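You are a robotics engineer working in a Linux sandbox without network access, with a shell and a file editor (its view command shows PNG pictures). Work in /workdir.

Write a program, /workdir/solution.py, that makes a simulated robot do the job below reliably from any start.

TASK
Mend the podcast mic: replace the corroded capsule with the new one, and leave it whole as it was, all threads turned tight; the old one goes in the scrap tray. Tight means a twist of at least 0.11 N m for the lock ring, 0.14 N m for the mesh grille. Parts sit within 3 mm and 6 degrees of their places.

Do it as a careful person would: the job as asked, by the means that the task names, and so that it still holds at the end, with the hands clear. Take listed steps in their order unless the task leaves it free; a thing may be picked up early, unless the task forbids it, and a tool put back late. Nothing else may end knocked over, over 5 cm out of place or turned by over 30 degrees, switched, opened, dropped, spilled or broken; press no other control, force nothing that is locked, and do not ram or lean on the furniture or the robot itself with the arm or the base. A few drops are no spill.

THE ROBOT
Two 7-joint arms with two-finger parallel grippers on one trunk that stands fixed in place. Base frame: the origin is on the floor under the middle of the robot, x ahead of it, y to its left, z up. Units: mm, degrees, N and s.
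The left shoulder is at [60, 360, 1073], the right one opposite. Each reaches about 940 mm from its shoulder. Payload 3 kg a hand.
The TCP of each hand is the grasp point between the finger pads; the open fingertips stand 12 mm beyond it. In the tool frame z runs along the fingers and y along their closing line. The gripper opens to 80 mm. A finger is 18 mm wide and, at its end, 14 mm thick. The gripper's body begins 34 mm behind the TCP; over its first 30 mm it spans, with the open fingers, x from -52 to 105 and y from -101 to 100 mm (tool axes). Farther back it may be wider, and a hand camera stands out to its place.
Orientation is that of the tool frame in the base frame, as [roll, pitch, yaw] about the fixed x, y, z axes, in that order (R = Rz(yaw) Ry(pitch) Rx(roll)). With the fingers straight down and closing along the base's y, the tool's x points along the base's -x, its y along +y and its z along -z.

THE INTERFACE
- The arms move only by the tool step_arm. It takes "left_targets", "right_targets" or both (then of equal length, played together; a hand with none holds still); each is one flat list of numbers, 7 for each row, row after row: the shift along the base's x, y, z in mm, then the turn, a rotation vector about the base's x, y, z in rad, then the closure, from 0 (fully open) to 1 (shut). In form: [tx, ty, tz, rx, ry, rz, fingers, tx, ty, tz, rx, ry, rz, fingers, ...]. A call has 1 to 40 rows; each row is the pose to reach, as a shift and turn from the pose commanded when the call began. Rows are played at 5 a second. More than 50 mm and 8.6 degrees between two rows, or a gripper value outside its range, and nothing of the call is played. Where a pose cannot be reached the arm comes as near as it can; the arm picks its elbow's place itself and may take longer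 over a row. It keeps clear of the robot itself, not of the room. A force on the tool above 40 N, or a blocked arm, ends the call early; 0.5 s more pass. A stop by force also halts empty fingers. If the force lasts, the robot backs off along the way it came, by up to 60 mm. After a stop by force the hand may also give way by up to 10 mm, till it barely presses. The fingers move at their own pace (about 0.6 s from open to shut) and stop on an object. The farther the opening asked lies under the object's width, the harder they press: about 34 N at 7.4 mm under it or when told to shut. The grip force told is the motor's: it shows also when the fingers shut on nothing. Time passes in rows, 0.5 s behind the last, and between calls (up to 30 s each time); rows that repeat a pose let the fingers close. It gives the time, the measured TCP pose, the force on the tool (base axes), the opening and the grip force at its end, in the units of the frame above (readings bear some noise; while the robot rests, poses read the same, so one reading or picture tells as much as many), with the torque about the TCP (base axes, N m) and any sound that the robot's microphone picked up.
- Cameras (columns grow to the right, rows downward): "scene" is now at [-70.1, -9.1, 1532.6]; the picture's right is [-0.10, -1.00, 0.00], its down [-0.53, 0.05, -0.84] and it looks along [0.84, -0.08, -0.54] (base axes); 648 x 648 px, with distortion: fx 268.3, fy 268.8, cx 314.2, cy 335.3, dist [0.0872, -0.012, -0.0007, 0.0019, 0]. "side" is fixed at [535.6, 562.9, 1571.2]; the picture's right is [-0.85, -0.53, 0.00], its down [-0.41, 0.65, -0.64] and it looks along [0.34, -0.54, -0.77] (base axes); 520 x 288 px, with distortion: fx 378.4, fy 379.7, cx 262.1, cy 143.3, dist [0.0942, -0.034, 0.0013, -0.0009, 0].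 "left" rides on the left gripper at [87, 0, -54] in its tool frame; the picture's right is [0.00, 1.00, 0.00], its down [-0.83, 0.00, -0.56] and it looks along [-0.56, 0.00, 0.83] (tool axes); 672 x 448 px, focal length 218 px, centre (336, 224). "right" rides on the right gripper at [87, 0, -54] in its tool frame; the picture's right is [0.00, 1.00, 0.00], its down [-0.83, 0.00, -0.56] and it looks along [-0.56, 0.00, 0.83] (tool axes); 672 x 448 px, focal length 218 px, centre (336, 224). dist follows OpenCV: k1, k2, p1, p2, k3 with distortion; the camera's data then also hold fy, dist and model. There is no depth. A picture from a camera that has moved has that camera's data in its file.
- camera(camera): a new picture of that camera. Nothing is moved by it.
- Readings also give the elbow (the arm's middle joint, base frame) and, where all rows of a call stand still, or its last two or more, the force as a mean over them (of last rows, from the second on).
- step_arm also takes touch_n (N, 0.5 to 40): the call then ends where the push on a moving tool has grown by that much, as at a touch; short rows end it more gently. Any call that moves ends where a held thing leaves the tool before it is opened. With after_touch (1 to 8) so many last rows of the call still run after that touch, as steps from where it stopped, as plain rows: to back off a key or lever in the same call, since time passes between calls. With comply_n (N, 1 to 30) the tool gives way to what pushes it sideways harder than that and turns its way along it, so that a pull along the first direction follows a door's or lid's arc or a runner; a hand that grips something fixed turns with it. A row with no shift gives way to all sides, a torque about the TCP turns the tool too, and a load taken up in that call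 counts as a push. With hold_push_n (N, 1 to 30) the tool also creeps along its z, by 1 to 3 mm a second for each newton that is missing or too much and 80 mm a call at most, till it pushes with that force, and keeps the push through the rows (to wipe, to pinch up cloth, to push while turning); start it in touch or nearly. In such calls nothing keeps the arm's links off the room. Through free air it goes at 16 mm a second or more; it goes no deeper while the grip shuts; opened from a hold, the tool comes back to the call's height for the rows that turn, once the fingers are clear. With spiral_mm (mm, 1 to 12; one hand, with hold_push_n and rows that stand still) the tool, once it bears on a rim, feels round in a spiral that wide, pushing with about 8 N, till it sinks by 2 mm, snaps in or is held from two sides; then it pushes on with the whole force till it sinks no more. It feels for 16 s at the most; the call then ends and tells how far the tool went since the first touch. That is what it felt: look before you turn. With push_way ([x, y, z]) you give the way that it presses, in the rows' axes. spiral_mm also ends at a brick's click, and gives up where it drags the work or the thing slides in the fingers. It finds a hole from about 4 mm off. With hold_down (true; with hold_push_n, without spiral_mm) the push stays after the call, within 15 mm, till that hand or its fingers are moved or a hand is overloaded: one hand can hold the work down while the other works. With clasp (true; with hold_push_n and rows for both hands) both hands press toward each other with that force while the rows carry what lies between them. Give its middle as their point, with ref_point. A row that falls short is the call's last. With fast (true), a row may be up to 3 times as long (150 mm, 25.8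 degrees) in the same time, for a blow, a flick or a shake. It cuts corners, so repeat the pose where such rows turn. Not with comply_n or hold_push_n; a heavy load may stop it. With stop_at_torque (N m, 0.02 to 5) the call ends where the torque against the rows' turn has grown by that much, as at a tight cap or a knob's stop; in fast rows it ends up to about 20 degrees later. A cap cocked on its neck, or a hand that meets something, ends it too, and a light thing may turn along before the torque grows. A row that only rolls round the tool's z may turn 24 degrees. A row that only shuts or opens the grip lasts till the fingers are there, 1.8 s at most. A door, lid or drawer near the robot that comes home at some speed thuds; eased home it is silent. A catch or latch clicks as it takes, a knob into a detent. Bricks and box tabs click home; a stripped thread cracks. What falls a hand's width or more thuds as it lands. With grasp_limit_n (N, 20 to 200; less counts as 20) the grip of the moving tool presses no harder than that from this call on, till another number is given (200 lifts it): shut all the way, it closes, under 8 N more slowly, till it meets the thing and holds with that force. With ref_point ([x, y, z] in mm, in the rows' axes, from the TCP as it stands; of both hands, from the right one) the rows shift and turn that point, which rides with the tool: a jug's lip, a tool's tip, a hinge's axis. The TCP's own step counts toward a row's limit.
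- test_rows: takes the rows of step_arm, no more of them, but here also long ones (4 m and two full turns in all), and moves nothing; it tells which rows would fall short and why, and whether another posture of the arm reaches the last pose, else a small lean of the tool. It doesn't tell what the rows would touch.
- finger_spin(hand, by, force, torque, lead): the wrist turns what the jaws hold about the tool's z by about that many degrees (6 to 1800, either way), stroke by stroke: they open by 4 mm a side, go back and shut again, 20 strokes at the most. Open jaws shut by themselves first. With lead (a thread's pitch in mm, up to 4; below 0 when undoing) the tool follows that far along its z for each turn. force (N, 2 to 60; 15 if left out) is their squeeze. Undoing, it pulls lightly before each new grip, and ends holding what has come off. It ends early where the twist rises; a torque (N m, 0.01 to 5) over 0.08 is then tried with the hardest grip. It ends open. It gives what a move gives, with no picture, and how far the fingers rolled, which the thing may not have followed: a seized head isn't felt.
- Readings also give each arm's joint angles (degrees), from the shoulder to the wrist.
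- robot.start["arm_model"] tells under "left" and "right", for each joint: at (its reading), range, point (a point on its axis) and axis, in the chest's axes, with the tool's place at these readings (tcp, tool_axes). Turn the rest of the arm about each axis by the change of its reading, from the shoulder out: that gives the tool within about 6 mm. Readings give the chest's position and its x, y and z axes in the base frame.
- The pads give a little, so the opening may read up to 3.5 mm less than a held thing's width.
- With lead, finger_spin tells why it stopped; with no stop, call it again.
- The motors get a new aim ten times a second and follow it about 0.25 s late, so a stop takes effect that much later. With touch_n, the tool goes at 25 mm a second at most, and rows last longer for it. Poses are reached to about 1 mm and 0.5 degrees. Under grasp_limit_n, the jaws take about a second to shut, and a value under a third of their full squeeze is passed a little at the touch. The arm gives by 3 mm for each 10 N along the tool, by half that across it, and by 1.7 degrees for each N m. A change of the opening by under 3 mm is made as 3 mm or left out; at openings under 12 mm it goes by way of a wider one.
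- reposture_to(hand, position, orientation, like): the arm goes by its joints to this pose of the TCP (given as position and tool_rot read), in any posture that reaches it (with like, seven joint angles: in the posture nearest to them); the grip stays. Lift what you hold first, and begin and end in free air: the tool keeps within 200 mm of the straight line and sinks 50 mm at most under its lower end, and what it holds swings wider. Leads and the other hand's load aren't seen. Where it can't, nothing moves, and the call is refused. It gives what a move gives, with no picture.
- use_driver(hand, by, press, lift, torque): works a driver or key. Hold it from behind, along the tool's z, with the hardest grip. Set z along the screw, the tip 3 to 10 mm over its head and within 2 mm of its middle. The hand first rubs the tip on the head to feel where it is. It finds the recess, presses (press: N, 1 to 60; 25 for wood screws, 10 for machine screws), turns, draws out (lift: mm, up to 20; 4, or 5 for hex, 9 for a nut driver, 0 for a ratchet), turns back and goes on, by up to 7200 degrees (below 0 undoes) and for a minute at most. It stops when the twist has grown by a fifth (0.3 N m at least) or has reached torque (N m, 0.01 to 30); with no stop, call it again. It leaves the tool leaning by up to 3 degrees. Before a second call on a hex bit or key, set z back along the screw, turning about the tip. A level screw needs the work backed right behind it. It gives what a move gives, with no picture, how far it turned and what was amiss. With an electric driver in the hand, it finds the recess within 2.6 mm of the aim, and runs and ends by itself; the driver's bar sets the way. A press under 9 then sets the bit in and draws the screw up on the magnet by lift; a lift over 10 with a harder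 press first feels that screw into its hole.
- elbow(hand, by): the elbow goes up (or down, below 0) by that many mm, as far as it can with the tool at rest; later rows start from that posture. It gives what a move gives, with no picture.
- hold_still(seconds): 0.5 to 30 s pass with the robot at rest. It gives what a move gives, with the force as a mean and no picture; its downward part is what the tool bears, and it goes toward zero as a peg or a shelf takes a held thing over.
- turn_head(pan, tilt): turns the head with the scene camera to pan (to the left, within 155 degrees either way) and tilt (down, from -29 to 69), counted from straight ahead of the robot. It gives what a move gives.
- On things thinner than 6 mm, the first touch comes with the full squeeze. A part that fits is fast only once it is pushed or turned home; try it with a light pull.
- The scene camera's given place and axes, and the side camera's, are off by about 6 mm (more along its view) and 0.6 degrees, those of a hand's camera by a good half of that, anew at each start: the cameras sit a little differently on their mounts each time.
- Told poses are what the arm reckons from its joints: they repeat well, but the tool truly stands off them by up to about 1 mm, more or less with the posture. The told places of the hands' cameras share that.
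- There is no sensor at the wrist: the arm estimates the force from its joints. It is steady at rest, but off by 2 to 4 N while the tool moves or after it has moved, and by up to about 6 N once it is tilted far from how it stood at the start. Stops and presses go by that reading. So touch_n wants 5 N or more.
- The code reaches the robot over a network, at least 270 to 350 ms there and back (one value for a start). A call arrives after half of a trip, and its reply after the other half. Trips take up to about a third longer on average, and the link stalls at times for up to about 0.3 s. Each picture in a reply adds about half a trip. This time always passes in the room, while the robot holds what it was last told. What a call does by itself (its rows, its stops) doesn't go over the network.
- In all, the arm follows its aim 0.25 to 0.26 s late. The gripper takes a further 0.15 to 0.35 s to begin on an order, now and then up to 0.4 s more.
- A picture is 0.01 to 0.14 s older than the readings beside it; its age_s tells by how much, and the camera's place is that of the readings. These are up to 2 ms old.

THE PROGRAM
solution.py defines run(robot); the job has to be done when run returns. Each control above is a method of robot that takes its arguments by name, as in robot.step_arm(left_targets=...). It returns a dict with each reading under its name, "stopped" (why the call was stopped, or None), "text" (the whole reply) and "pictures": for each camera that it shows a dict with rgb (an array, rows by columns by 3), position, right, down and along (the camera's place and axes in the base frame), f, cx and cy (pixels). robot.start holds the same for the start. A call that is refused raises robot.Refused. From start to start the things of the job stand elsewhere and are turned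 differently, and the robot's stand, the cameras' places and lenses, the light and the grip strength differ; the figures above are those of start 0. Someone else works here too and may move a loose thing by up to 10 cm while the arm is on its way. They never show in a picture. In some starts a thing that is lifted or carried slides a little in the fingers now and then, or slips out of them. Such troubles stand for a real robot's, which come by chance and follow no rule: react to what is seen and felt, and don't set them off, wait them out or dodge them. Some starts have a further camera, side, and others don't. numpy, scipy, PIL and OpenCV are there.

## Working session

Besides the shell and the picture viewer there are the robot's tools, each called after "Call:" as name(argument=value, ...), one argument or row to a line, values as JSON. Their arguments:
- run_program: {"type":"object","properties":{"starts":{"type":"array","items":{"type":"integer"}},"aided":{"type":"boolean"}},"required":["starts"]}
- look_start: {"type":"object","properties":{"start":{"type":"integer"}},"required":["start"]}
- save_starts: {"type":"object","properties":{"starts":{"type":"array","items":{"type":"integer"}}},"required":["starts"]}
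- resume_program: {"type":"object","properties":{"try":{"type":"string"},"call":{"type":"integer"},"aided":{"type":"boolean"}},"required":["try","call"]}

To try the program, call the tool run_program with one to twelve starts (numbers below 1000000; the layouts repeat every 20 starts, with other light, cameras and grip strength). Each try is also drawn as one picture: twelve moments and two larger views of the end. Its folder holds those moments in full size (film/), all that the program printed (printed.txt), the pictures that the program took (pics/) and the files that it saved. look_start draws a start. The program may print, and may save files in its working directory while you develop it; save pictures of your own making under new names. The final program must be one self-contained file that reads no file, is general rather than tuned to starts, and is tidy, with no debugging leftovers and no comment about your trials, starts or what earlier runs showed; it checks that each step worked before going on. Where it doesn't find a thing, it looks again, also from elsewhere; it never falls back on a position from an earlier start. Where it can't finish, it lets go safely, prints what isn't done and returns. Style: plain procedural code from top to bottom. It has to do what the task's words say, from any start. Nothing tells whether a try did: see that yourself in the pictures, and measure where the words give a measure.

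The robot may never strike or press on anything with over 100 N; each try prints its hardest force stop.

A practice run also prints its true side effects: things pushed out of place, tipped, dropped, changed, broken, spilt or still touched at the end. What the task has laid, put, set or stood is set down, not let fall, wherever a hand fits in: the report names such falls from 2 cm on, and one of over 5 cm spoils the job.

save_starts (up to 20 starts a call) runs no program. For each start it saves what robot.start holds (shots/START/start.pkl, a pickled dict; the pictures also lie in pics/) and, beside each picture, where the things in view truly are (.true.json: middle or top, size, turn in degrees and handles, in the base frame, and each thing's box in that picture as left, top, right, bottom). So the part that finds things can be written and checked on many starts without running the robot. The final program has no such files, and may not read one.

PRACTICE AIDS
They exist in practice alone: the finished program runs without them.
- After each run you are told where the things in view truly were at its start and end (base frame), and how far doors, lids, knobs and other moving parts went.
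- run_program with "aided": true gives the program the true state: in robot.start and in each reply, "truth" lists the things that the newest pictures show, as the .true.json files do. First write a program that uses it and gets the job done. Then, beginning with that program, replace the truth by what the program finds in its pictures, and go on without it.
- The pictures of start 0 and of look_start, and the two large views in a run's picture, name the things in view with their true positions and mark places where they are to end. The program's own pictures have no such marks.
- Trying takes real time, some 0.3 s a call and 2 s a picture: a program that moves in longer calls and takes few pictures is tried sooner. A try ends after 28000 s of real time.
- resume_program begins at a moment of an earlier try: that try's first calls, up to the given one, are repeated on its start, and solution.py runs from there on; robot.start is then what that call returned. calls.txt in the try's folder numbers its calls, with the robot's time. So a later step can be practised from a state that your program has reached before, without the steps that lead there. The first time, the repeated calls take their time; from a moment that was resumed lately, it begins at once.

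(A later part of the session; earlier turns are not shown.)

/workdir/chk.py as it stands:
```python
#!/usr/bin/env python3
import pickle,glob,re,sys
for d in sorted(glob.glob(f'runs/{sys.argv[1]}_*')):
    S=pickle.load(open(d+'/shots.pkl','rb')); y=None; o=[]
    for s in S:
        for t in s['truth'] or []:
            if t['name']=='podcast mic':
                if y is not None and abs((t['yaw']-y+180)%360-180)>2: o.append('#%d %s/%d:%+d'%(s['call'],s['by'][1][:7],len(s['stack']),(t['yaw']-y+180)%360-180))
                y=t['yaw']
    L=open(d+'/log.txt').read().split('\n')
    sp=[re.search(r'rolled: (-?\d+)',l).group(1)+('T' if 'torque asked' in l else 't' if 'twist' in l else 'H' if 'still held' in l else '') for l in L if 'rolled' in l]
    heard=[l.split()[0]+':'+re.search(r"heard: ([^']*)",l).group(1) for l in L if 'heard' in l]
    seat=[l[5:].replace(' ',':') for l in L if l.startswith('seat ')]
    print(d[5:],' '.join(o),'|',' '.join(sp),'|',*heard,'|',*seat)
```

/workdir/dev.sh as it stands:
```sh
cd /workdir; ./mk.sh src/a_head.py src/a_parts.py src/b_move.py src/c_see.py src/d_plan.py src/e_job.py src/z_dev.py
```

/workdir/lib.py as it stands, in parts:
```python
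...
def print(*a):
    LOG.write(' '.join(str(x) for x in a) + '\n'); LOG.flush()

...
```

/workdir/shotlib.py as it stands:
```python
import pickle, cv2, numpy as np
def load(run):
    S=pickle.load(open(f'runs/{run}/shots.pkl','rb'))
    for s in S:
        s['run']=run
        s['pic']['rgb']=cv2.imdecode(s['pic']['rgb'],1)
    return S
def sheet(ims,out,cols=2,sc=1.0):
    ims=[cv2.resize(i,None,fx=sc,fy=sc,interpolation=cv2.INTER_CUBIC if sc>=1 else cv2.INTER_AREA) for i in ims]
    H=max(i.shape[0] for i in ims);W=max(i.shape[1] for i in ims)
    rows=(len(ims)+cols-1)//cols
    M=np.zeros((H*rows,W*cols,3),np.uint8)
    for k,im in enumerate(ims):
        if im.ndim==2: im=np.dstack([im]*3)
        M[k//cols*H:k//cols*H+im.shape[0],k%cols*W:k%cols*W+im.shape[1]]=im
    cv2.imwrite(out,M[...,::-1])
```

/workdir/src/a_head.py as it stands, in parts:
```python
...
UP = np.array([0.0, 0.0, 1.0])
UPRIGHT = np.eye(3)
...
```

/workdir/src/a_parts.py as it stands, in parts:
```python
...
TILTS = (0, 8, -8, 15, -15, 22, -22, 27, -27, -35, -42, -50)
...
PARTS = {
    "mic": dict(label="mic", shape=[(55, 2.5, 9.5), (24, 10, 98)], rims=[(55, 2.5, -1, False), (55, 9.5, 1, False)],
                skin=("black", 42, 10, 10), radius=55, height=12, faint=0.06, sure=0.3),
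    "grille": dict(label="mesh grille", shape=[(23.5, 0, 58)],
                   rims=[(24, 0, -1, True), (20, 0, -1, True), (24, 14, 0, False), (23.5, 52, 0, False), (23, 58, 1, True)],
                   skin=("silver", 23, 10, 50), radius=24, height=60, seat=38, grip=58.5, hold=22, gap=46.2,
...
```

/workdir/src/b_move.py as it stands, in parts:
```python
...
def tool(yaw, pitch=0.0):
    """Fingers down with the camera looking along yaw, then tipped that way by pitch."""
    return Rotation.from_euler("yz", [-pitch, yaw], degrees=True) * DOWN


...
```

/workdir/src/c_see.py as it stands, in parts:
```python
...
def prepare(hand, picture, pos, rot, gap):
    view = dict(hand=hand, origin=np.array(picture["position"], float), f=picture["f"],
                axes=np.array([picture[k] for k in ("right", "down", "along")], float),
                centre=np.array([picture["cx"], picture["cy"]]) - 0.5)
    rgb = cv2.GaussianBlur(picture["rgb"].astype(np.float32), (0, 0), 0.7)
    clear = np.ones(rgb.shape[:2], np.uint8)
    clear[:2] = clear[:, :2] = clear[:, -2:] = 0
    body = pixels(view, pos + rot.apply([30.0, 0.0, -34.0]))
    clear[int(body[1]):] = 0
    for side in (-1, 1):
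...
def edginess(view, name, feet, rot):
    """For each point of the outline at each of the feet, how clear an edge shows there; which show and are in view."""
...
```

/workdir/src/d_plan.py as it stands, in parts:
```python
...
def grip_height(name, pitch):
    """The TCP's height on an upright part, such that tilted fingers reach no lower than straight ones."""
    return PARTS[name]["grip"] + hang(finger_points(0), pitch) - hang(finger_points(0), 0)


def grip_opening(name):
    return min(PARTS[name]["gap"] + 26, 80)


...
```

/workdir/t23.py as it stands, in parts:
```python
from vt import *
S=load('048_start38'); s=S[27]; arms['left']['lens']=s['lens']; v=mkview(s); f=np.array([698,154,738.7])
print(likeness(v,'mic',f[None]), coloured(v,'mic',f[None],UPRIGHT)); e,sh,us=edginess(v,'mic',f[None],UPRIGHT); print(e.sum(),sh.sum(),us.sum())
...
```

```bash
cd /workdir && cat > t25.py <<'EOF'
from vt import *
S=load('048_start38'); s=S[27]; pic=s['pic']
pos0=np.array(s['pos']); rot0=Rotation.from_euler('xyz',s['rot'],degrees=True)
cam=rot0.inv().apply(np.array(pic['position'])-pos0); ax=rot0.inv().apply(np.array([pic[k] for k in ('right','down','along')]))
for name,base in (('old','mic'),('grille','mic'),('new','new'),('ring','ring'),('liner','liner'),('grille','grille')):
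    part=PARTS[name]; print(name,'on',base)
    foot=(part['seat'] if base=='mic' else 0)*UP
    for lab,h in (('+35',lambda p:part['height']+35),('+60',lambda p:part['height']+60),('grip',lambda p:grip_height(name,p)),('letgo',lambda p:grip_height(name,p)+50)):
        o=[]
        for p in sorted(TILTS):
            rot=tool(0,p); pos=foot+h(p)*UP
            P=dict(pic,position=pos+rot.apply(cam),**dict(zip(('right','down','along'),rot.apply(ax))))
            v=prepare('left',P,pos,rot,grip_opening(name) if lab!='letgo' else part['gap']+14)
            e,sh,us=edginess(v,base,np.zeros((1,3)),UPRIGHT)
            o.append('%d:%.2f/%d'%(p,us.sum()/(max(us.sum(),.75*sh.sum())+1),us.sum()))
        print('  ',lab,*o)
EOF
python3 t25.py
```

```text
old on mic
   +35 -50:0.82/18 -42:0.80/14 -35:0.88/14 -27:0.95/20 -22:0.95/18 -15:0.94/16 -8:0.95/20 0:0.95/20 8:0.95/20 15:0.96/22 22:0.96/22 27:0.96/22
   +60 -50:0.86/19 -42:0.95/18 -35:0.95/20 -27:0.96/22 -22:0.95/18 -15:0.94/16 -8:0.95/20 0:0.95/20 8:0.95/20 15:0.96/22 22:0.96/22 27:0.96/22
   grip -50:0.69/10 -42:0.83/12 -35:0.93/14 -27:0.94/15 -22:0.93/14 -15:0.93/14 -8:0.95/19 0:0.95/20 8:0.95/20 15:0.96/22 22:0.96/22 27:0.96/22
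   letgo -50:0.73/16 -42:0.74/13 -35:0.94/16 -27:0.95/20 -22:0.95/18 -15:0.94/16 -8:0.95/20 0:0.95/20 8:0.95/20 15:0.96/22 22:0.96/22 27:0.96/22
grille on mic
   +35 -50:0.97/28 -42:0.96/24 -35:0.96/22 -27:0.96/22 -22:0.95/18 -15:0.94/16 -8:0.95/20 0:0.95/20 8:0.95/20 15:0.96/22 22:0.96/22 27:0.96/22
   +60 -50:0.97/28 -42:0.97/28 -35:0.96/24 -27:0.96/24 -22:0.95/20 -15:0.94/16 -8:0.95/20 0:0.95/20 8:0.95/20 15:0.96/22 22:0.96/22 27:0.96/22
   grip -50:0.96/24 -42:0.95/20 -35:0.95/20 -27:0.95/20 -22:0.95/18 -15:0.94/16 -8:0.95/20 0:0.95/20 8:0.95/20 15:0.96/22 22:0.96/22 27:0.96/22
   letgo -50:0.97/28 -42:0.97/28 -35:0.96/22 -27:0.96/24 -22:0.95/18 -15:0.94/16 -8:0.95/20 0:0.95/20 8:0.95/20 15:0.96/22 22:0.96/22 27:0.96/22
new on new
   +35 -50:0.97/34 -42:0.97/34 -35:0.97/34 -27:0.97/34 -22:0.97/34 -15:0.97/34 -8:0.97/37 0:0.97/39 8:0.98/41 15:0.98/41 22:0.98/41 27:0.98/41
   +60 -50:0.97/34 -42:0.97/34 -35:0.97/34 -27:0.97/34 -22:0.97/34 -15:0.97/34 -8:0.97/35 0:0.97/39 8:0.97/39 15:0.98/41 22:0.98/41 27:0.98/41
   grip -50:0.97/32 -42:0.97/34 -35:0.97/34 -27:0.97/34 -22:0.97/35 -15:0.97/39 -8:0.98/41 0:0.98/41 8:0.98/41 15:0.98/41 22:0.98/41 27:0.98/41
   letgo -50:0.97/34 -42:0.97/34 -35:0.97/34 -27:0.97/34 -22:0.97/34 -15:0.97/34 -8:0.97/37 0:0.97/39 8:0.98/41 15:0.98/41 22:0.98/41 27:0.98/41
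ring on ring
   +35 -50:0.97/39 -42:0.98/51 -35:0.98/53 -27:0.98/53 -22:0.98/53 -15:0.98/53 -8:0.98/53 0:0.98/53 8:0.98/53 15:0.98/53 22:0.98/53 27:0.98/53
   +60 -50:0.97/39 -42:0.98/51 -35:0.98/53 -27:0.98/53 -22:0.98/53 -15:0.98/53 -8:0.98/53 0:0.98/53 8:0.98/53 15:0.98/53 22:0.98/53 27:0.98/53
   grip -50:0.97/39 -42:0.98/51 -35:0.98/53 -27:0.98/53 -22:0.98/53 -15:0.98/53 -8:0.98/53 0:0.98/53 8:0.98/53 15:0.98/53 22:0.98/53 27:0.98/53
   letgo -50:0.97/39 -42:0.98/51 -35:0.98/53 -27:0.98/53 -22:0.98/53 -15:0.98/53 -8:0.98/53 0:0.98/53 8:0.98/53 15:0.98/53 22:0.98/53 27:0.98/53
liner on liner
   +35 -50:0.96/24 -42:0.97/32 -35:0.97/34 -27:0.97/34 -22:0.97/34 -15:0.97/34 -8:0.97/34 0:0.97/34 8:0.97/34 15:0.97/34 22:0.97/34 27:0.97/34
   +60 -50:0.96/24 -42:0.97/32 -35:0.97/34 -27:0.97/34 -22:0.97/34 -15:0.97/34 -8:0.97/34 0:0.97/34 8:0.97/34 15:0.97/34 22:0.97/34 27:0.97/34
   grip -50:0.96/24 -42:0.97/32 -35:0.97/34 -27:0.97/34 -22:0.97/34 -15:0.97/34 -8:0.97/34 0:0.97/34 8:0.97/34 15:0.97/34 22:0.97/34 27:0.97/34
   letgo -50:0.96/24 -42:0.97/32 -35:0.97/34 -27:0.97/34 -22:0.97/34 -15:0.97/34 -8:0.97/34 0:0.97/34 8:0.97/34 15:0.97/34 22:0.97/34 27:0.97/34
grille on grille
   +35 -50:0.96/25 -42:0.98/62 -35:0.99/74 -27:0.99/74 -22:0.99/74 -15:0.99/74 -8:0.99/74 0:0.99/74 8:0.99/74 15:0.99/74 22:0.99/74 27:0.99/74
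   +60 -50:0.96/25 -42:0.98/64 -35:0.99/74 -27:0.99/74 -22:0.99/74 -15:0.99/74 -8:0.99/74 0:0.99/74 8:0.99/74 15:0.99/74 22:0.99/74 27:0.99/74
   grip -50:0.96/25 -42:0.98/62 -35:0.99/74 -27:0.99/74 -22:0.99/74 -15:0.99/74 -8:0.99/74 0:0.99/74 8:0.99/74 15:0.99/74 22:0.99/74 27:0.99/74
   letgo -50:0.96/25 -42:0.98/62 -35:0.99/74 -27:0.99/74 -22:0.99/74 -15:0.99/74 -8:0.99/74 0:0.99/74 8:0.99/74 15:0.99/74 22:0.99/74 27:0.99/74
```

```bash
cd /workdir && ./dev.sh; for r in 048_start20 048_start26 048_start34 047_start28 047_start29; do echo == $r; n=$(grep -n "slipped" runs/$r/log.txt | head -1 | cut -d: -f1); sed -n "$((n-4)),$((n))p" runs/$r/log.txt | cut -c1-250; grep FOUND runs/$r/log.txt | tail -n +2| cut -c1-120; done; ./LL 048_start27 'seat|TROUB|set_dow' 150 260 | cut -c1-170
```

```text
== 048_start20
#81 344.3 lift_off<unscrew l [809.0, 142.4, 844.6] [-179.8, 0.0, -175.7] F [0.9, -0.8, -1.9] Mz -0.2 gap 46.0 e1160 j 0 58 20  
#82 cam20 l lift_off<unscrew 
lift 0.4
#83 347.6 travel<carry<put_aside l [809.4, 142.7, 877.7] [-179.8, 0.1, -175.7] F [0.8, -0.1, -1.7] Mz -0.3 gap 32.2 e1176 j 0 58 20  ['STOP 6 (left hand): the held thing left the tool; M']
TROUBLE the mesh grille slipped out of the fingers
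FOUND grille [809.4, 142.2, 811.3] 1.0 69.1 52.1 true [809.0, 142.0, 811.0] 0
== 048_start26
#158 603.1 lift_off<pull_off<scrap r [780.1, 68.4, 822.0] [-179.7, 14.5, -149.0] F [-0.3, -4.6, -0.9] Mz 0.0 gap 21.1 e1111 j 4 50 2  
#159 cam36 r lift_off<pull_off 
lift 0.3
#160 606.6 travel<carry<scrap r [779.5, 69.4, 850.4] [-179.8, 14.8, -149.0] F [-2.4, -1.0, 0.5] Mz -0.0 gap 14.2 e1131 j 5 52 2  ['STOP 5 (right hand): the held thing left the tool; M']
TROUBLE the corroded capsule slipped out of the fingers
FOUND old [781.2, 68.2, 802.6] 2.7 -171.3 53.2 true [781.0, 68.0, 803.0] 0
== 048_start34
   loc ring 6 [656.3, 303.8, 739.1] score 0.74 err [0.3, -1.2]
#169 536.8 settle<grasp<fit l [655.6, 304.1, 753.4] [-180.0, 0.0, 129.6] F [0.0, -0.6, -0.6] Mz 0.1 gap 61.0 e1265 j 5 114 -39  
#170 538.4 grip<grasp<fit l [655.6, 304.1, 753.4] [-180.0, 0.0, 129.6] F [0.0, -0.6, -0.6] Mz 0.1 gap 35.5 e1265 j 5 114 -39 {'grasp_limit_n': 30.0} 
#171 540.5 travel<seat<fit l [655.4, 304.3, 783.5] [-180.0, 0.0, 129.6] F [0.8, 0.7, -0.8] Mz -0.0 gap 0.0 e1284 j 6 115 -40  ['STOP 6 (left hand): the held thing left the tool; M']
TROUBLE the lock ring slipped out of the fingers
FOUND ring [653.5, 302.9, 746.9] 0.1 90.6 68.0 true [653.0, 303.0, 747.0] 0
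FOUND ring [745.4, 274.6, 746.6] 0.3 80.2 66.2 true [745.0, 274.0, 747.0] 0
== 047_start28
#110 cam25 l lift_off<unscrew 
lift 0.6
#111 428.3 travel<carry<put_aside l [780.0, 47.1, 859.6] [-179.9, 0.1, 177.3] F [0.5, 0.3, -1.8] Mz -0.2 gap 35.5 e1159 j 1 55 21  
#112 432.4 travel<carry<put_aside l [645.5, -135.5, 775.6] [179.8, 0.0, 139.9] F [0.1, 1.2, -1.0] Mz -0.0 gap 25.5 e1139 j 8 62 4  ['STOP 16 (left hand): the held thing left the tool; M']
TROUBLE the lock ring slipped out of the fingers
FOUND ring [646.8, -131.3, 746.8] 0.6 -80.2 65.9 true [646.0, -132.0, 747.0] 0
FOUND ring [646.3, -134.8, 746.7] 0.6 -82.1 67.4 true [646.0, -136.0, 747.0] 0
FOUND grille [645.8, 5.2, 769.8] 0.7 158.5 51.9 true [645.0, 4.0, 770.0] 0
== 047_start29
#197 604.3 settle<grasp<fit l [645.4, 104.5, 754.2] [-180.0, -0.2, 156.7] F [0.9, -1.7, 0.5] Mz 0.1 gap 60.9 e1240 j 13 103 10  
#198 606.2 grip<grasp<fit l [645.3, 104.4, 754.3] [-179.9, -0.2, 156.7] F [0.9, -1.8, 0.8] Mz 0.1 gap 35.4 e1240 j 13 103 10 {'grasp_limit_n': 30.0} 
#199 607.9 travel<seat<fit l [645.6, 104.5, 773.7] [-180.0, -0.2, 156.6] F [0.9, 1.1, -0.7] Mz -0.2 gap 35.4 e1252 j 13 104 10  
#200 609.6 travel<seat<fit l [691.3, 57.8, 845.2] [-180.0, -0.1, 154.9] F [-1.0, 0.1, 0.2] Mz 0.0 gap 25.4 e1247 j 15 90 8  ['STOP 5 (left hand): the held thing left the tool; M']
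TROUBLE the lock ring slipped out of the fingers
FOUND ring [663.0, 61.4, 746.9] 1.0 -116.8 61.8 true [663.0, 61.0, 747.0] 0
#151 lower<set_dow r[810.1,-283.4,780.8] y-174 F[-1.3,-1.8,-0.6] M-0.1 g21.9 
#152 lower<set_dow r[810.1,-283.3,770.9] y-174 F[-2.3,-1.4,-0.1] M0.0 g21.9 ["STOP 8t
#153 586.6 let_go<set_down<scrap r [810.1,-283.2,770.9] [-180,-0.1,-174] F [-2.3,-1.2,-0.1] Mz 0.0 gap 35.9 e1155 j -5 68 -3
#154 588.6 let_go<set_down<scrap r [809.9,-283.5,820.4] [-180,-0.1,-174] F [-1.1,-1.1,-2.9] Mz 0.1 gap 35.9 e1185 j -6 70 -3
#185 lower<set_dow l[675.6,95,768] y157 F[0.9,-1.7,-1.2] M0.0 g21.1 ["STOP 14t
#186 670.8 let_go<set_down<put_aside l [675.6,95.1,768] [-179.8,8,156.6] F [0.8,-1.6,-1] Mz 0.0 gap 35.1 e1242 j -1 103 -1
#187 672.8 let_go<set_down<put_aside l [674.7,95.3,817.2] [-179.8,8,156.6] F [-0.2,-2.1,-2.7] Mz 0.1 gap 35.1 e1271 j -1 105 -1
#205 715.3 travel<seat<fit r [677.1,96.1,804.7] [179.9,-0.2,-113.5] F [-1.6,0.2,-0.2] Mz 0.1 gap 20.5 e1156 j 7 63 -26
#206 719.8 travel<seat<fit r [805.6,-108.6,848.1] [179.9,0,-160.8] F [-2.2,0.5,-0.4] Mz 0.1 gap 20.5 e1149 j -1 54 -1
#207 cam46 r in_place<seat
#208 722.6 settle<seat<fit r [805.5,-108.6,847.9] [180,0,-160.8] F [-2.1,-0.4,-0.6] Mz 0.1 gap 20.5 e1149 j -1 54 -1
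#209 lower<seat r[806.5,-108.3,826.7] y-161 F[-1.6,-1.1,0.7] M0.1 g20.5 ["STOP 17t
seat new 13.5
#210 seat<fit r[806.2,-108.8,826.3] y-161 F[-1.2,-0.6,0.1] M0.1 g20.8 ['the right tool went since the first touch: [-0.1,-0.9,-0.4]','STOP 2 (right hand): it sa
#211 739.5 seat<fit r [806.2,-108.6,826.8] [179.9,0.2,-161] F [-1.2,-1.2,-0.6] Mz 0.1 gap 20.8 e1137 j -1 53 0
#212 lower<seat r[806.4,-108.4,826] y-161 F[-1.1,-1.1,-0.1] M0.1 g20.8 ["STOP 4t
seat new 12.8
#213 746.0 seat<fit r [806.8,-108.5,834.1] [179.9,0.3,-161] F [-1.9,-1.5,-1.7] Mz 0.0 gap 20.8 e1141 j 0 53 0
TROUBLE the new capsule does not go onto the mic
#216 lower<set_dow r[635.8,35.3,779.9] y-130 F[-0.9,-2.1,0] M0.0 g20.8 ["STOP 7t
#217 lower<set_dow r[635.9,35.5,779.9] y-130 F[-1.5,-1.4,-0.2] M0.1 g20.8 ["STOP 3t
#218 758.9 let_go<set_down<put_aside r [635.8,35.4,779.9] [180,0.1,-130.5] F [-1.7,-1.4,-0.4] Mz 0.1 gap 34.8 e1217 j 5 89 -11
#219 760.8 let_go<set_down<put_aside r [635.8,35.3,829.5] [180,0.1,-130.5] F [-1.8,-0.1,0.6] Mz -0.0 gap 34.8 e1245 j 6 90 -11
#250 865.0 travel<seat<fit r [635.4,35.3,787.7] [-180,0,-130.5] F [-1.2,0,-1.2] Mz -0.0 gap 21.9 e1222 j 5 89 -11
#251 869.2 travel<seat<fit r [805.8,-108.1,848.6] [180,0,-161.2] F [-2.4,0.4,-0.3] Mz 0.1 gap 21.9 e1148 j -1 53 0
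#252 cam59 r in_place<seat {'new': [803,-109,838,-64,0]}
#253 872.0 settle<seat<fit r [805.6,-108.2,848.3] [180,0,-161.2] F [-2.7,0.3,-0.6] Mz 0.1 gap 21.9 e1148 j -1 53 0
#254 lower<seat r[806.2,-107.7,821.8] y-161 F[0.8,0.2,-0.2] M0.2 g21.9 ["STOP 20t
seat new 8.6
#255 seat<fit r[808.5,-107.7,813.2] y-161 F[-3,-1.3,0.5] M-0.0 g21.6 ['the right tool went since the first touch: [2,0.3,-0.1]','STOP 2 (right hand): it sank
#256 886.7 seat<fit r [808.6,-107.7,813.2] [179.7,-0.1,-161.1] F [-3.1,-0.8,-1.2] Mz -0.0 gap 21.6 e1122 j 0 50 0
#257 lower<seat r[808.6,-107.7,813.2] y-161 F[-3.9,-1,-0.3] M-0.0 g21.6 ["STOP 4t
seat new 0.0
```

```bash
cd /workdir && ./LL 048_start27 'loc|grip|in_place' 240 258 | cut -c1-170; ./chk.py 047 | cut -c1-330; ./chk.py 048 2>&1 | cut -c1-330
```

```text
#241 cam56 r in_place<grasp
   loc new 12 [636.1,35.7,739.2] score 0.56 err [2.1,1.7]
#243 cam57 r in_place<grasp
   loc new 12 [636,35.8,739.2] score 0.59 err [2,1.8]
   loc new 6 [635.9,35,739.2] score 0.50 err [1.9,1]
#249 grip<grasp r[636,35.7,767.1] y-130 F[-0.9,-0.7,-0.5] M0.0 g21.9 
#252 cam59 r in_place<seat {'new': [803,-109,838,-64,0]}
   loc mic 12 [805.2,-108.3,739.2] score 0.69 err [0.2,-0.3]
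047_start22 #296 make_fa/4:-8 | -720 -350H -720 -350H 1040 21T 2T 1040 31T 1T | | new:10.9 new:1.0 ring:1.0 liner:0.4 grille:0.3
047_start23  |  | |
047_start24  | -720 -350H -720 -350H 1040 22T 2T 1040 22T 1T | | new:0.5 ring:0.1 liner:0.0 grille:0.3
047_start25 #220 make_fa/2:-5 | -720 -350 -720 -350H 1040 42T 2T 1040 22T 1T | | new:0.3 ring:2.7 ring:0.2 liner:0.2 grille:-0.1
047_start28 #277 make_fa/2:-5 | -720 -350H -720 -350H 1040 22T 2T 1040 21T 2T | | new:0.1 ring:3.9 ring:3.9 ring:0.3 liner:-0.1 grille:4.1 grille:4.0 grille:-0.1
047_start29 #317 make_fa/4:-5 | -720 -350 -720 -350H 1040 21T 2T 1040 21T 2T | | new:-0.1 ring:0.3 liner:0.0 grille:5.0 grille:0.2
047_start30 #216 make_fa/2:-5 | -720 -350H -720 -350H 1040 31T 2T 1040 21T 2T | | new:8.5 new:0.0 ring:0.5 liner:0.6 grille:0.8
047_start31 #239 make_fa/2:-6 | -720 -350H -720 -350H 1040 31T 1T 1040 22T 1T | | new:10.6 new:0.5 ring:0.9 liner:0.9 grille:-0.1
048_start20 #82 lift_of/4:+6 | -720 -350 -720 -350H 1040 22T 2T 1040 22T 2T | | new:8.5 new:-0.2 ring:0.5 liner:0.1 grille:0.3
048_start21 #195 make_fa/2:-5 #257 make_fa/4:-7 | -720 -350 -720 -350H 1040 22T 2T 1040 31T 2T | | new:0.2 ring:0.3 liner:0.3 grille:4.2 grille:0.3
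048_start23 #214 make_fa/2:-4 #295 make_fa/4:-3 | -720 -350H -720 -350H 1040 22T 2T 1040 22T 2T | | new:-0.5 ring:0.7 liner:0.3 grille:0.3
048_start26 #263 make_fa/2:-8 | -720 -350H -720 -350H 1040 31T 1T 1040 21T 1T | | new:0.0 ring:0.3 liner:0.3 grille:0.0
048_start27 #300 make_fa/2:-5 #347 in_plac/4:-4 #360 make_fa/4:-6 | -720 -350 -720 -350H 1010 30 22T 1T 1010 30 32T 2T | | new:13.5 new:12.8 new:8.6 new:0.0 ring:-0.4 liner:0.8 grille:-0.4
048_start32 #235 make_fa/2:-6 | -720 -350 -720 -350H 1040 21T 1T 1040 32T 2T | | new:0.0 ring:0.5 liner:-0.1 grille:-0.2
048_start33 #243 make_fa/2:-8 #303 make_fa/4:-3 | -720 -350 -720 -350H 1010 30 21T 1T 1010 30 21T 0T | | new:8.2 new:-0.4 ring:17.4 ring:-0.2 liner:0.1 grille:0.5
048_start34 #271 make_fa/2:-3 | -720 -350H -720 -350H 1040 22T 2T 1040 21T 2T | | new:-0.2 ring:3.4 ring:3.4 ring:0.0 liner:0.4 grille:-0.2
Traceback (most recent call last):
  File "/workdir/./chk.py", line 4, in <module>
    S=pickle.load(open(d+'/shots.pkl','rb')); y=None; o=[]
                  ~~~~^^^^^^^^^^^^^^^^^^^^^
FileNotFoundError: [Errno 2] No such file or directory: 'runs/048_start35/shots.pkl'
```

Call:
run_program(
  starts=[35,37,38,39,40,41,42,43,44,45,46,47],
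  aided=true,
)

```text
start 35: the program ran to its end; ended at 892 s after 268 calls; force stops 0; side effects: none; picture: runs/049_start35/film.png
truly, at the start (base frame, mm): podcast mic middle [812.0, 205.0, 768.0], turned -125.0 degrees; new capsule middle [708.0, 394.0, 757.0], turned -107.0 degrees; pop liner middle [812.0, 205.0, 816.0], turned -125.0 degrees; mesh grille middle [812.0, 205.0, 808.0], turned -125.0 degrees; pod scrap top [860.0, 20.0, 744.0], turned -90.0 degrees; pink keycap middle [750.0, 512.0, 746.0], turned -90.0 degrees; cream keycap middle [725.0, 560.0, 746.0], turned -90.0 degrees; cream keycap middle [800.0, 512.0, 746.0], turned -90.0 degrees; pink keycap middle [775.0, 560.0, 746.0], turned -90.0 degrees; black knob middle [720.0, 665.0, 748.0], turned -90.0 degrees; cream keycap middle [825.0, 560.0, 746.0], turned -90.0 degrees; cream keycap middle [850.0, 512.0, 746.0], turned -90.0 degrees; black knob middle [720.0, 720.0, 748.0], turned -90.0 degrees; teal keycap middle [875.0, 560.0, 746.0], turned -90.0 degrees
truly, at the end (base frame, mm): podcast mic middle [809.0, 206.0, 768.0], turned 164.0 degrees; new capsule middle [809.0, 206.0, 803.0], turned 137.0 degrees; pop liner middle [808.0, 206.0, 816.0], turned -133.0 degrees; lock ring middle [809.0, 206.0, 795.0], turned 170.0 degrees; mesh grille middle [809.0, 206.0, 808.0], turned -128.0 degrees; corroded capsule middle [863.0, 21.0, 761.0], turned -136.0 degrees; pod scrap top [860.0, 20.0, 744.0], turned -90.0 degrees; cream keycap middle [725.0, 560.0, 746.0], turned -90.0 degrees; pink keycap middle [750.0, 512.0, 746.0], turned -90.0 degrees; pink keycap middle [775.0, 560.0, 746.0], turned -90.0 degrees; black knob middle [720.0, 665.0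, 748.0], turned -90.0 degrees
The mic is mended.

start 37: the program ran to its end; ended at 933 s after 283 calls; force stops 0; side effects: none; picture: runs/049_start37/film.png
truly, at the start (base frame, mm): podcast mic middle [686.0, 106.0, 768.0], turned -84.0 degrees; new capsule middle [791.0, 111.0, 757.0], turned 54.0 degrees; pop liner middle [686.0, 106.0, 816.0], turned -84.0 degrees; lock ring middle [686.0, 106.0, 795.0], turned -84.0 degrees; mesh grille middle [686.0, 106.0, 808.0], turned -84.0 degrees; pod scrap top [810.0, -80.0, 744.0], turned -90.0 degrees; pink keycap middle [700.0, 412.0, 746.0], turned -90.0 degrees; cream keycap middle [675.0, 460.0, 746.0], turned -90.0 degrees; cream keycap middle [750.0, 412.0, 746.0], turned -90.0 degrees; pink keycap middle [725.0, 460.0, 746.0], turned -90.0 degrees; cream keycap middle [800.0, 412.0, 746.0], turned -90.0 degrees; cream keycap middle [775.0, 460.0, 746.0], turned -90.0 degrees; black knob middle [670.0, 565.0, 748.0], turned -90.0 degrees; teal keycap middle [825.0, 460.0, 746.0], turned -90.0 degrees; black knob middle [670.0, 620.0, 748.0], turned -90.0 degrees; scrap tray middle [810.0, -80.0, 754.0], turned -90.0 degrees
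truly, at the end (base frame, mm): podcast mic middle [685.0, 108.0, 768.0], turned -92.0 degrees; new capsule middle [686.0, 108.0, 803.0], turned 38.0 degrees; pop liner middle [687.0, 108.0, 816.0], turned -99.0 degrees; lock ring middle [685.0, 108.0, 795.0], turned -107.0 degrees; mesh grille middle [685.0, 108.0, 808.0], turned -100.0 degrees; corroded capsule middle [808.0, -82.0, 761.0], turned -97.0 degrees; pod scrap top [810.0, -80.0, 744.0], turned -90.0 degrees; cream keycap middle [675.0, 460.0, 746.0], turned -90.0 degrees; black knob middle [670.0, 565.0, 748.0], turned -90.0 degrees; pink keycap middle [700.0, 412.0, 746.0], turned -90.0 degrees; pink keycap middle [725.0, 460.0, 746.0], turned -90.0 degrees; black knob middle [670.0, 620.0, 748.0], turned -90.0 degrees; cream keycap middle [750.0, 412.0, 746.0], turned -90.0 degrees; cream keycap middle [775.0, 460.0, 746.0], turned -90.0 degrees
The mic is mended.

start 38: the program ran to its end; ended at 1178 s after 370 calls; force stops 1, the hardest at 77 N; side effects: none; picture: runs/049_start38/film.png
truly, at the start (base frame, mm): podcast mic middle [699.0, 151.0, 768.0], turned -83.0 degrees; new capsule middle [863.0, 270.0, 757.0], turned -52.0 degrees; pop liner middle [699.0, 151.0, 816.0], turned -83.0 degrees; lock ring middle [699.0, 151.0, 795.0], turned -83.0 degrees; mesh grille middle [699.0, 151.0, 808.0], turned -83.0 degrees; pod scrap top [860.0, 20.0, 744.0], turned -90.0 degrees; pink keycap middle [750.0, 512.0, 746.0], turned -90.0 degrees; cream keycap middle [725.0, 560.0, 746.0], turned -90.0 degrees; scrap tray middle [860.0, 20.0, 754.0], turned -90.0 degrees; pink keycap middle [775.0, 560.0, 746.0], turned -90.0 degrees; cream keycap middle [800.0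, 512.0, 746.0], turned -90.0 degrees; black knob middle [720.0, 665.0, 748.0], turned -90.0 degrees; cream keycap middle [825.0, 560.0, 746.0], turned -90.0 degrees; cream keycap middle [850.0, 512.0, 746.0], turned -90.0 degrees; black knob middle [720.0, 720.0, 748.0], turned -90.0 degrees; teal keycap middle [875.0, 560.0, 746.0], turned -90.0 degrees
truly, at the end (base frame, mm): podcast mic middle [696.0, 30.0, 768.0], turned -77.0 degrees; new capsule middle [696.0, 30.0, 803.0], turned -65.0 degrees; pop liner middle [698.0, 30.0, 816.0], turned -89.0 degrees; lock ring middle [696.0, 30.0, 795.0], turned 91.0 degrees; mesh grille middle [696.0, 30.0, 808.0], turned -82.0 degrees; corroded capsule middle [860.0, 20.0, 761.0], turned -85.0 degrees; pod scrap top [860.0, 20.0, 744.0], turned -90.0 degrees; cream keycap middle [725.0, 560.0, 746.0], turned -90.0 degrees; pink keycap middle [750.0, 512.0, 746.0], turned -90.0 degrees; pink keycap middle [775.0, 560.0, 746.0], turned -90.0 degrees; black knob middle [720.0, 665.0, 748.0], turned -90.0 degrees
Setback: the lock ring does not go onto the mic
Setback: the mesh grille does not go onto the mic
Setback: the left arm was stopped on its way
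The mic is mended.

start 39: the program ran to its end; ended at 893 s after 269 calls; force stops 0; side effects: none; picture: runs/049_start39/film.png
truly, at the start (base frame, mm): podcast mic middle [801.0, 115.0, 768.0], turned -98.0 degrees; new capsule middle [716.0, 219.0, 757.0], turned -35.0 degrees; pop liner middle [801.0, 115.0, 816.0], turned -98.0 degrees; lock ring middle [801.0, 115.0, 795.0], turned -98.0 degrees; mesh grille middle [801.0, 115.0, 808.0], turned -98.0 degrees; pod scrap top [810.0, -80.0, 744.0], turned -90.0 degrees; scrap tray middle [810.0, -80.0, 754.0], turned -90.0 degrees; pink keycap middle [700.0, 412.0, 746.0], turned -90.0 degrees; cream keycap middle [675.0, 460.0, 746.0], turned -90.0 degrees; cream keycap middle [750.0, 412.0, 746.0], turned -90.0 degrees; pink keycap middle [725.0, 460.0, 746.0], turned -90.0 degrees; cream keycap middle [800.0, 412.0, 746.0], turned -90.0 degrees; cream keycap middle [775.0, 460.0, 746.0], turned -90.0 degrees; black knob middle [670.0, 565.0, 748.0], turned -90.0 degrees; teal keycap middle [825.0, 460.0, 746.0], turned -90.0 degrees; black knob middle [670.0, 620.0, 748.0], turned -90.0 degrees
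truly, at the end (base frame, mm): podcast mic middle [799.0, 117.0, 768.0], turned -100.0 degrees; new capsule middle [799.0, 117.0, 803.0], turned -65.0 degrees; pop liner middle [800.0, 117.0, 816.0], turned -95.0 degrees; lock ring middle [799.0, 117.0, 795.0], turned -101.0 degrees; mesh grille middle [799.0, 117.0, 808.0], turned -94.0 degrees; corroded capsule middle [810.0, -76.0, 761.0], turned -105.0 degrees; pod scrap top [810.0, -80.0, 744.0], turned -90.0 degrees; cream keycap middle [675.0, 460.0, 746.0], turned -90.0 degrees; black knob middle [670.0, 565.0, 748.0], turned -90.0 degrees; pink keycap middle [700.0, 412.0, 746.0], turned -90.0 degrees; pink keycap middle [725.0, 460.0, 746.0], turned -90.0 degrees; black knob middle [670.0, 620.0, 748.0], turned -90.0 degrees; cream keycap middle [750.0, 412.0, 746.0], turned -90.0 degrees; cream keycap middle [775.0, 460.0, 746.0], turned -90.0 degrees
The mic is mended.

start 40: the program ran to its end; ended at 1037 s after 351 calls; force stops 0; side effects: none; picture: runs/049_start40/film.png
truly, at the start (base frame, mm): podcast mic middle [829.0, 137.0, 768.0], turned -48.0 degrees; new capsule middle [844.0, 271.0, 757.0], turned 54.0 degrees; pop liner middle [829.0, 137.0, 816.0], turned -48.0 degrees; lock ring middle [829.0, 137.0, 795.0], turned -48.0 degrees; mesh grille middle [829.0, 137.0, 808.0], turned -48.0 degrees; pod scrap top [860.0, -30.0, 744.0], turned -90.0 degrees; pink keycap middle [750.0, 462.0, 746.0], turned -90.0 degrees; cream keycap middle [725.0, 510.0, 746.0], turned -90.0 degrees; cream keycap middle [800.0, 462.0, 746.0], turned -90.0 degrees; pink keycap middle [775.0, 510.0, 746.0], turned -90.0 degrees; scrap tray middle [860.0, -30.0, 754.0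], turned -90.0 degrees; cream keycap middle [850.0, 462.0, 746.0], turned -90.0 degrees
truly, at the end (base frame, mm): podcast mic middle [829.0, 137.0, 768.0], turned -48.0 degrees; new capsule middle [830.0, 136.0, 803.0], turned 45.0 degrees; pop liner middle [830.0, 136.0, 816.0], turned -46.0 degrees; lock ring middle [829.0, 137.0, 795.0], turned -45.0 degrees; mesh grille middle [829.0, 137.0, 808.0], turned -50.0 degrees; corroded capsule middle [861.0, -31.0, 761.0], turned -6.0 degrees; pod scrap top [860.0, -30.0, 744.0], turned -90.0 degrees; cream keycap middle [725.0, 510.0, 746.0], turned -90.0 degrees; pink keycap middle [750.0, 462.0, 746.0], turned -90.0 degrees; black knob middle [720.0, 615.0, 748.0], turned -90.0 degrees; pink keycap middle [775.0, 510.0, 746.0], turned -90.0 degrees
The mic is mended.

start 41: the program ran to its end; ended at 890 s after 273 calls; force stops 0; side effects: none; picture: runs/049_start41/film.png
truly, at the start (base frame, mm): podcast mic middle [818.0, 183.0, 768.0], turned -114.0 degrees; new capsule middle [661.0, 205.0, 757.0], turned 30.0 degrees; pop liner middle [818.0, 183.0, 816.0], turned -114.0 degrees; lock ring middle [818.0, 183.0, 795.0], turned -114.0 degrees; mesh grille middle [818.0, 183.0, 808.0], turned -114.0 degrees; pod scrap top [810.0, -30.0, 744.0], turned -90.0 degrees; pink keycap middle [700.0, 462.0, 746.0], turned -90.0 degrees; cream keycap middle [675.0, 510.0, 746.0], turned -90.0 degrees; cream keycap middle [750.0, 462.0, 746.0], turned -90.0 degrees; pink keycap middle [725.0, 510.0, 746.0], turned -90.0 degrees; cream keycap middle [800.0, 462.0, 746.0], turned -90.0 degrees; cream keycap middle [775.0, 510.0, 746.0], turned -90.0 degrees; black knob middle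 [670.0, 615.0, 748.0], turned -90.0 degrees; teal keycap middle [825.0, 510.0, 746.0], turned -90.0 degrees; black knob middle [670.0, 670.0, 748.0], turned -90.0 degrees; scrap tray middle [810.0, -30.0, 754.0], turned -90.0 degrees
truly, at the end (base frame, mm): podcast mic middle [816.0, 183.0, 768.0], turned -122.0 degrees; new capsule middle [816.0, 183.0, 803.0], turned 8.0 degrees; pop liner middle [817.0, 183.0, 816.0], turned -114.0 degrees; lock ring middle [816.0, 183.0, 795.0], turned -124.0 degrees; mesh grille middle [816.0, 183.0, 808.0], turned -116.0 degrees; corroded capsule middle [809.0, -32.0, 761.0], turned -128.0 degrees; pod scrap top [810.0, -30.0, 744.0], turned -90.0 degrees; cream keycap middle [675.0, 510.0, 746.0], turned -90.0 degrees; pink keycap middle [700.0, 462.0, 746.0], turned -90.0 degrees; black knob middle [670.0, 615.0, 748.0], turned -90.0 degrees; pink keycap middle [725.0, 510.0, 746.0], turned -90.0 degrees; cream keycap middle [750.0, 462.0, 746.0], turned -90.0 degrees; black knob middle [670.0, 670.0, 748.0], turned -90.0 degrees; cream keycap middle [775.0, 510.0, 746.0], turned -90.0 degrees
The mic is mended.

start 42: the program ran to its end; ended at 959 s after 307 calls; force stops 0; side effects: none; picture: runs/049_start42/film.png
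truly, at the start (base frame, mm): podcast mic middle [759.0, 85.0, 768.0], turned -73.0 degrees; new capsule middle [884.0, 78.0, 757.0], turned 177.0 degrees; pop liner middle [759.0, 85.0, 816.0], turned -73.0 degrees; lock ring middle [759.0, 85.0, 795.0], turned -73.0 degrees; mesh grille middle [759.0, 85.0, 808.0], turned -73.0 degrees; pod scrap top [810.0, -80.0, 744.0], turned -90.0 degrees; pink keycap middle [700.0, 412.0, 746.0], turned -90.0 degrees; cream keycap middle [675.0, 460.0, 746.0], turned -90.0 degrees; cream keycap middle [750.0, 412.0, 746.0], turned -90.0 degrees; pink keycap middle [725.0, 460.0, 746.0], turned -90.0 degrees; scrap tray middle [810.0, -80.0, 754.0], turned -90.0 degrees; cream keycap middle [800.0, 412.0, 746.0], turned -90.0 degrees; cream keycap middle [775.0, 460.0, 746.0], turned -90.0 degrees; black knob middle [670.0, 565.0, 748.0], turned -90.0 degrees; teal keycap middle [825.0, 460.0, 746.0], turned -90.0 degrees
truly, at the end (base frame, mm): podcast mic middle [750.0, 87.0, 768.0], turned -82.0 degrees; new capsule middle [750.0, 87.0, 803.0], turned 150.0 degrees; pop liner middle [751.0, 87.0, 816.0], turned -96.0 degrees; lock ring middle [750.0, 87.0, 795.0], turned -78.0 degrees; mesh grille middle [750.0, 87.0, 808.0], turned -68.0 degrees; corroded capsule middle [808.0, -82.0, 761.0], turned -80.0 degrees; pod scrap top [810.0, -80.0, 744.0], turned -90.0 degrees; cream keycap middle [675.0, 460.0, 746.0], turned -90.0 degrees; black knob middle [670.0, 565.0, 748.0], turned -90.0 degrees; pink keycap middle [700.0, 412.0, 746.0], turned -90.0 degrees; pink keycap middle [725.0, 460.0, 746.0], turned -90.0 degrees; black knob middle [670.0, 620.0, 748.0], turned -90.0 degrees; cream keycap middle [750.0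, 412.0, 746.0], turned -90.0 degrees; cream keycap middle [775.0, 460.0, 746.0], turned -90.0 degrees
The mic is mended.

start 43: the program ran to its end; ended at 3485 s after 971 calls; force stops 0; side effects: none; picture: runs/049_start43/film.png
truly, at the start (base frame, mm): podcast mic middle [678.0, 38.0, 768.0], turned -70.0 degrees; new capsule middle [760.0, 182.0, 757.0], turned 155.0 degrees; pop liner middle [678.0, 38.0, 816.0], turned -70.0 degrees; lock ring middle [678.0, 38.0, 795.0], turned -70.0 degrees; mesh grille middle [678.0, 38.0, 808.0], turned -70.0 degrees; pod scrap top [810.0, -130.0, 744.0], turned -90.0 degrees; pink keycap middle [700.0, 362.0, 746.0], turned -90.0 degrees; cream keycap middle [675.0, 410.0, 746.0], turned -90.0 degrees; cream keycap middle [750.0, 362.0, 746.0], turned -90.0 degrees; pink keycap middle [725.0, 410.0, 746.0], turned -90.0 degrees; scrap tray middle [810.0, -130.0, 754.0], turned -90.0 degrees; black knob middle [670.0, 515.0, 748.0], turned -90.0 degrees; cream keycap middle [775.0, 410.0, 746.0], turned -90.0 degrees; cream keycap middle [800.0, 362.0, 746.0], turned -90.0 degrees; teal keycap middle [825.0, 410.0, 746.0], turned -90.0 degrees; black knob middle [670.0, 570.0, 748.0], turned -90.0 degrees
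truly, at the end (base frame, mm): podcast mic middle [675.0, 39.0, 768.0], turned -77.0 degrees; new capsule middle [675.0, 39.0, 803.0], turned 119.0 degrees; pop liner middle [676.0, 39.0, 816.0], turned -55.0 degrees; lock ring middle [675.0, 39.0, 795.0], turned -78.0 degrees; mesh grille middle [890.0, 446.0, 764.0], turned -96.0 degrees; corroded capsule middle [811.0, -132.0, 761.0], turned -83.0 degrees; pod scrap top [810.0, -130.0, 744.0], turned -90.0 degrees; cream keycap middle [675.0, 410.0, 746.0], turned -90.0 degrees; black knob middle [670.0, 515.0, 748.0], turned -90.0 degrees; black knob middle [670.0, 570.0, 748.0], turned -90.0 degrees; pink keycap middle [700.0, 362.0, 746.0], turned -90.0 degrees; pink keycap middle [725.0, 410.0, 746.0], turned -90.0 degrees; cream keycap middle [750.0, 362.0, 746.0], turned -90.0 degrees; cream keycap middle [775.0, 410.0, 746.0], turned -90.0 degrees
Setback: the lock ring does not go onto the mic
Setback: the mesh grille slipped out of the fingers
Setback: the mesh grille was not found
Setback: the mesh grille was not found
Setback: the mesh grille was not found
Setback: the mesh grille lies where it cannot be taken up
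Setback: the mesh grille lies where it cannot be taken up
Setback: the mesh grille was not found
Not done: the mesh grille is not fitted

start 44: the program ran to its end; ended at 893 s after 266 calls; force stops 0; side effects: none; picture: runs/049_start44/film.png
truly, at the start (base frame, mm): podcast mic middle [764.0, 191.0, 768.0], turned -101.0 degrees; new capsule middle [787.0, 62.0, 757.0], turned -7.0 degrees; pop liner middle [764.0, 191.0, 816.0], turned -101.0 degrees; lock ring middle [764.0, 191.0, 795.0], turned -101.0 degrees; mesh grille middle [764.0, 191.0, 808.0], turned -101.0 degrees; pod scrap top [810.0, -30.0, 744.0], turned -90.0 degrees; scrap tray middle [810.0, -30.0, 754.0], turned -90.0 degrees; pink keycap middle [700.0, 462.0, 746.0], turned -90.0 degrees; cream keycap middle [675.0, 510.0, 746.0], turned -90.0 degrees; cream keycap middle [750.0, 462.0, 746.0], turned -90.0 degrees; pink keycap middle [725.0, 510.0, 746.0], turned -90.0 degrees; black knob middle [670.0, 615.0, 748.0], turned -90.0 degrees; cream keycap middle [775.0, 510.0, 746.0], turned -90.0 degrees; cream keycap middle [800.0, 462.0, 746.0], turned -90.0 degrees
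truly, at the end (base frame, mm): podcast mic middle [761.0, 190.0, 768.0], turned -106.0 degrees; new capsule middle [761.0, 190.0, 803.0], turned -82.0 degrees; pop liner middle [760.0, 190.0, 816.0], turned -101.0 degrees; lock ring middle [761.0, 190.0, 795.0], turned -123.0 degrees; mesh grille middle [761.0, 190.0, 808.0], turned -103.0 degrees; corroded capsule middle [814.0, -29.0, 761.0], turned -113.0 degrees; pod scrap top [810.0, -30.0, 744.0], turned -90.0 degrees; cream keycap middle [675.0, 510.0, 746.0], turned -90.0 degrees; pink keycap middle [700.0, 462.0, 746.0], turned -90.0 degrees; black knob middle [670.0, 615.0, 748.0], turned -90.0 degrees; pink keycap middle [725.0, 510.0, 746.0], turned -90.0 degrees; cream keycap middle [750.0, 462.0, 746.0], turned -90.0 degrees; black knob middle [670.0, 670.0, 748.0], turned -90.0 degrees; cream keycap middle [775.0, 510.0, 746.0], turned -90.0 degrees
The mic is mended.

start 45: the program ran to its end; ended at 936 s after 287 calls; force stops 0; side effects: none; picture: runs/049_start45/film.png
truly, at the start (base frame, mm): podcast mic middle [731.0, 110.0, 768.0], turned -45.0 degrees; new capsule middle [810.0, 275.0, 757.0], turned 118.0 degrees; pop liner middle [731.0, 110.0, 816.0], turned -45.0 degrees; lock ring middle [731.0, 110.0, 795.0], turned -45.0 degrees; mesh grille middle [731.0, 110.0, 808.0], turned -45.0 degrees; pod scrap top [810.0, -80.0, 744.0], turned -90.0 degrees; cream keycap middle [675.0, 460.0, 746.0], turned -90.0 degrees; pink keycap middle [700.0, 412.0, 746.0], turned -90.0 degrees; scrap tray middle [810.0, -80.0, 754.0], turned -90.0 degrees; pink keycap middle [725.0, 460.0, 746.0], turned -90.0 degrees; cream keycap middle [750.0, 412.0, 746.0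], turned -90.0 degrees; black knob middle [670.0, 565.0, 748.0], turned -90.0 degrees; cream keycap middle [775.0, 460.0, 746.0], turned -90.0 degrees
truly, at the end (base frame, mm): podcast mic middle [729.0, 110.0, 768.0], turned -60.0 degrees; new capsule middle [730.0, 110.0, 803.0], turned 93.0 degrees; pop liner middle [731.0, 110.0, 816.0], turned -49.0 degrees; lock ring middle [729.0, 110.0, 795.0], turned -54.0 degrees; mesh grille middle [729.0, 110.0, 808.0], turned -46.0 degrees; corroded capsule middle [810.0, -80.0, 761.0], turned -59.0 degrees; pod scrap top [810.0, -80.0, 744.0], turned -90.0 degrees; cream keycap middle [675.0, 460.0, 746.0], turned -90.0 degrees; black knob middle [670.0, 565.0, 748.0], turned -90.0 degrees; pink keycap middle [700.0, 412.0, 746.0], turned -90.0 degrees; pink keycap middle [725.0, 460.0, 746.0], turned -90.0 degrees; black knob middle [670.0, 620.0, 748.0], turned -90.0 degrees; cream keycap middle [750.0, 412.0, 746.0], turned -90.0 degrees; cream keycap middle [775.0, 460.0, 746.0], turned -90.0 degrees
The mic is mended.

start 46: the program ran to its end; ended at 972 s after 310 calls; force stops 0; side effects: none; picture: runs/049_start46/film.png
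truly, at the start (base frame, mm): podcast mic middle [805.0, 57.0, 768.0], turned -48.0 degrees; new capsule middle [762.0, 240.0, 757.0], turned -17.0 degrees; pop liner middle [805.0, 57.0, 816.0], turned -48.0 degrees; lock ring middle [805.0, 57.0, 795.0], turned -48.0 degrees; mesh grille middle [805.0, 57.0, 808.0], turned -48.0 degrees; pod scrap top [860.0, -130.0, 744.0], turned -90.0 degrees; pink keycap middle [750.0, 362.0, 746.0], turned -90.0 degrees; cream keycap middle [725.0, 410.0, 746.0], turned -90.0 degrees; cream keycap middle [800.0, 362.0, 746.0], turned -90.0 degrees; pink keycap middle [775.0, 410.0, 746.0], turned -90.0 degrees; cream keycap middle [825.0, 410.0, 746.0], turned -90.0 degrees; cream keycap middle [850.0, 362.0, 746.0], turned -90.0 degrees; black knob middle [720.0, 515.0, 748.0], turned -90.0 degrees; teal keycap middle [875.0, 410.0, 746.0], turned -90.0 degrees; black knob middle [720.0, 570.0, 748.0], turned -90.0 degrees
truly, at the end (base frame, mm): podcast mic middle [805.0, 58.0, 768.0], turned -50.0 degrees; new capsule middle [805.0, 58.0, 803.0], turned -61.0 degrees; pop liner middle [806.0, 58.0, 816.0], turned -49.0 degrees; lock ring middle [805.0, 58.0, 795.0], turned -46.0 degrees; mesh grille middle [805.0, 58.0, 808.0], turned -46.0 degrees; corroded capsule middle [864.0, -132.0, 761.0], turned -63.0 degrees; pod scrap top [860.0, -130.0, 744.0], turned -90.0 degrees; cream keycap middle [725.0, 410.0, 746.0], turned -90.0 degrees; black knob middle [720.0, 515.0, 748.0], turned -90.0 degrees; black knob middle [720.0, 570.0, 748.0], turned -90.0 degrees; pink keycap middle [750.0, 362.0, 746.0], turned -90.0 degrees; pink keycap middle [775.0, 410.0, 746.0], turned -90.0 degrees
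The mic is mended.

start 47: the program ran to its end; ended at 1029 s after 334 calls; force stops 0; side effects: none; picture: runs/049_start47/film.png
truly, at the start (base frame, mm): podcast mic middle [809.0, -107.0, 768.0], turned -126.0 degrees; new capsule middle [807.0, 79.0, 757.0], turned -21.0 degrees; pop liner middle [809.0, -107.0, 816.0], turned -126.0 degrees; lock ring middle [809.0, -107.0, 795.0], turned -126.0 degrees; mesh grille middle [809.0, -107.0, 808.0], turned -126.0 degrees; pod scrap top [810.0, -280.0, 744.0], turned -90.0 degrees; pink keycap middle [700.0, 212.0, 746.0], turned -90.0 degrees; cream keycap middle [675.0, 260.0, 746.0], turned -90.0 degrees; cream keycap middle [750.0, 212.0, 746.0], turned -90.0 degrees; pink keycap middle [725.0, 260.0, 746.0], turned -90.0 degrees; cream keycap middle [800.0, 212.0, 746.0], turned -90.0 degrees; cream keycap middle [775.0, 260.0, 746.0], turned -90.0 degrees; teal keycap middle [825.0, 260.0, 746.0], turned -90.0 degrees; black knob middle [670.0, 365.0, 748.0], turned -90.0 degrees; black knob middle [670.0, 420.0, 748.0], turned -90.0 degrees; scrap tray middle [810.0, -280.0, 754.0], turned -90.0 degrees
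truly, at the end (base frame, mm): podcast mic middle [810.0, -107.0, 768.0], turned -139.0 degrees; new capsule middle [810.0, -107.0, 803.0], turned -71.0 degrees; pop liner middle [809.0, -106.0, 816.0], turned -137.0 degrees; lock ring middle [810.0, -107.0, 795.0], turned 49.0 degrees; mesh grille middle [810.0, -107.0, 808.0], turned 53.0 degrees; corroded capsule middle [811.0, -279.0, 761.0], turned -136.0 degrees; pod scrap top [810.0, -280.0, 744.0], turned -90.0 degrees; black knob middle [670.0, 420.0, 748.0], turned -90.0 degrees; black knob middle [670.0, 365.0, 748.0], turned -90.0 degrees; cream keycap middle [675.0, 260.0, 746.0], turned -90.0 degrees; keypad base middle [760.0, 465.0, 757.0], turned -90.0 degrees; pink keycap middle [725.0, 260.0, 746.0], turned -90.0 degrees; pink keycap middle [700.0, 212.0, 746.0], turned -90.0 degrees
The mic is mended.
```

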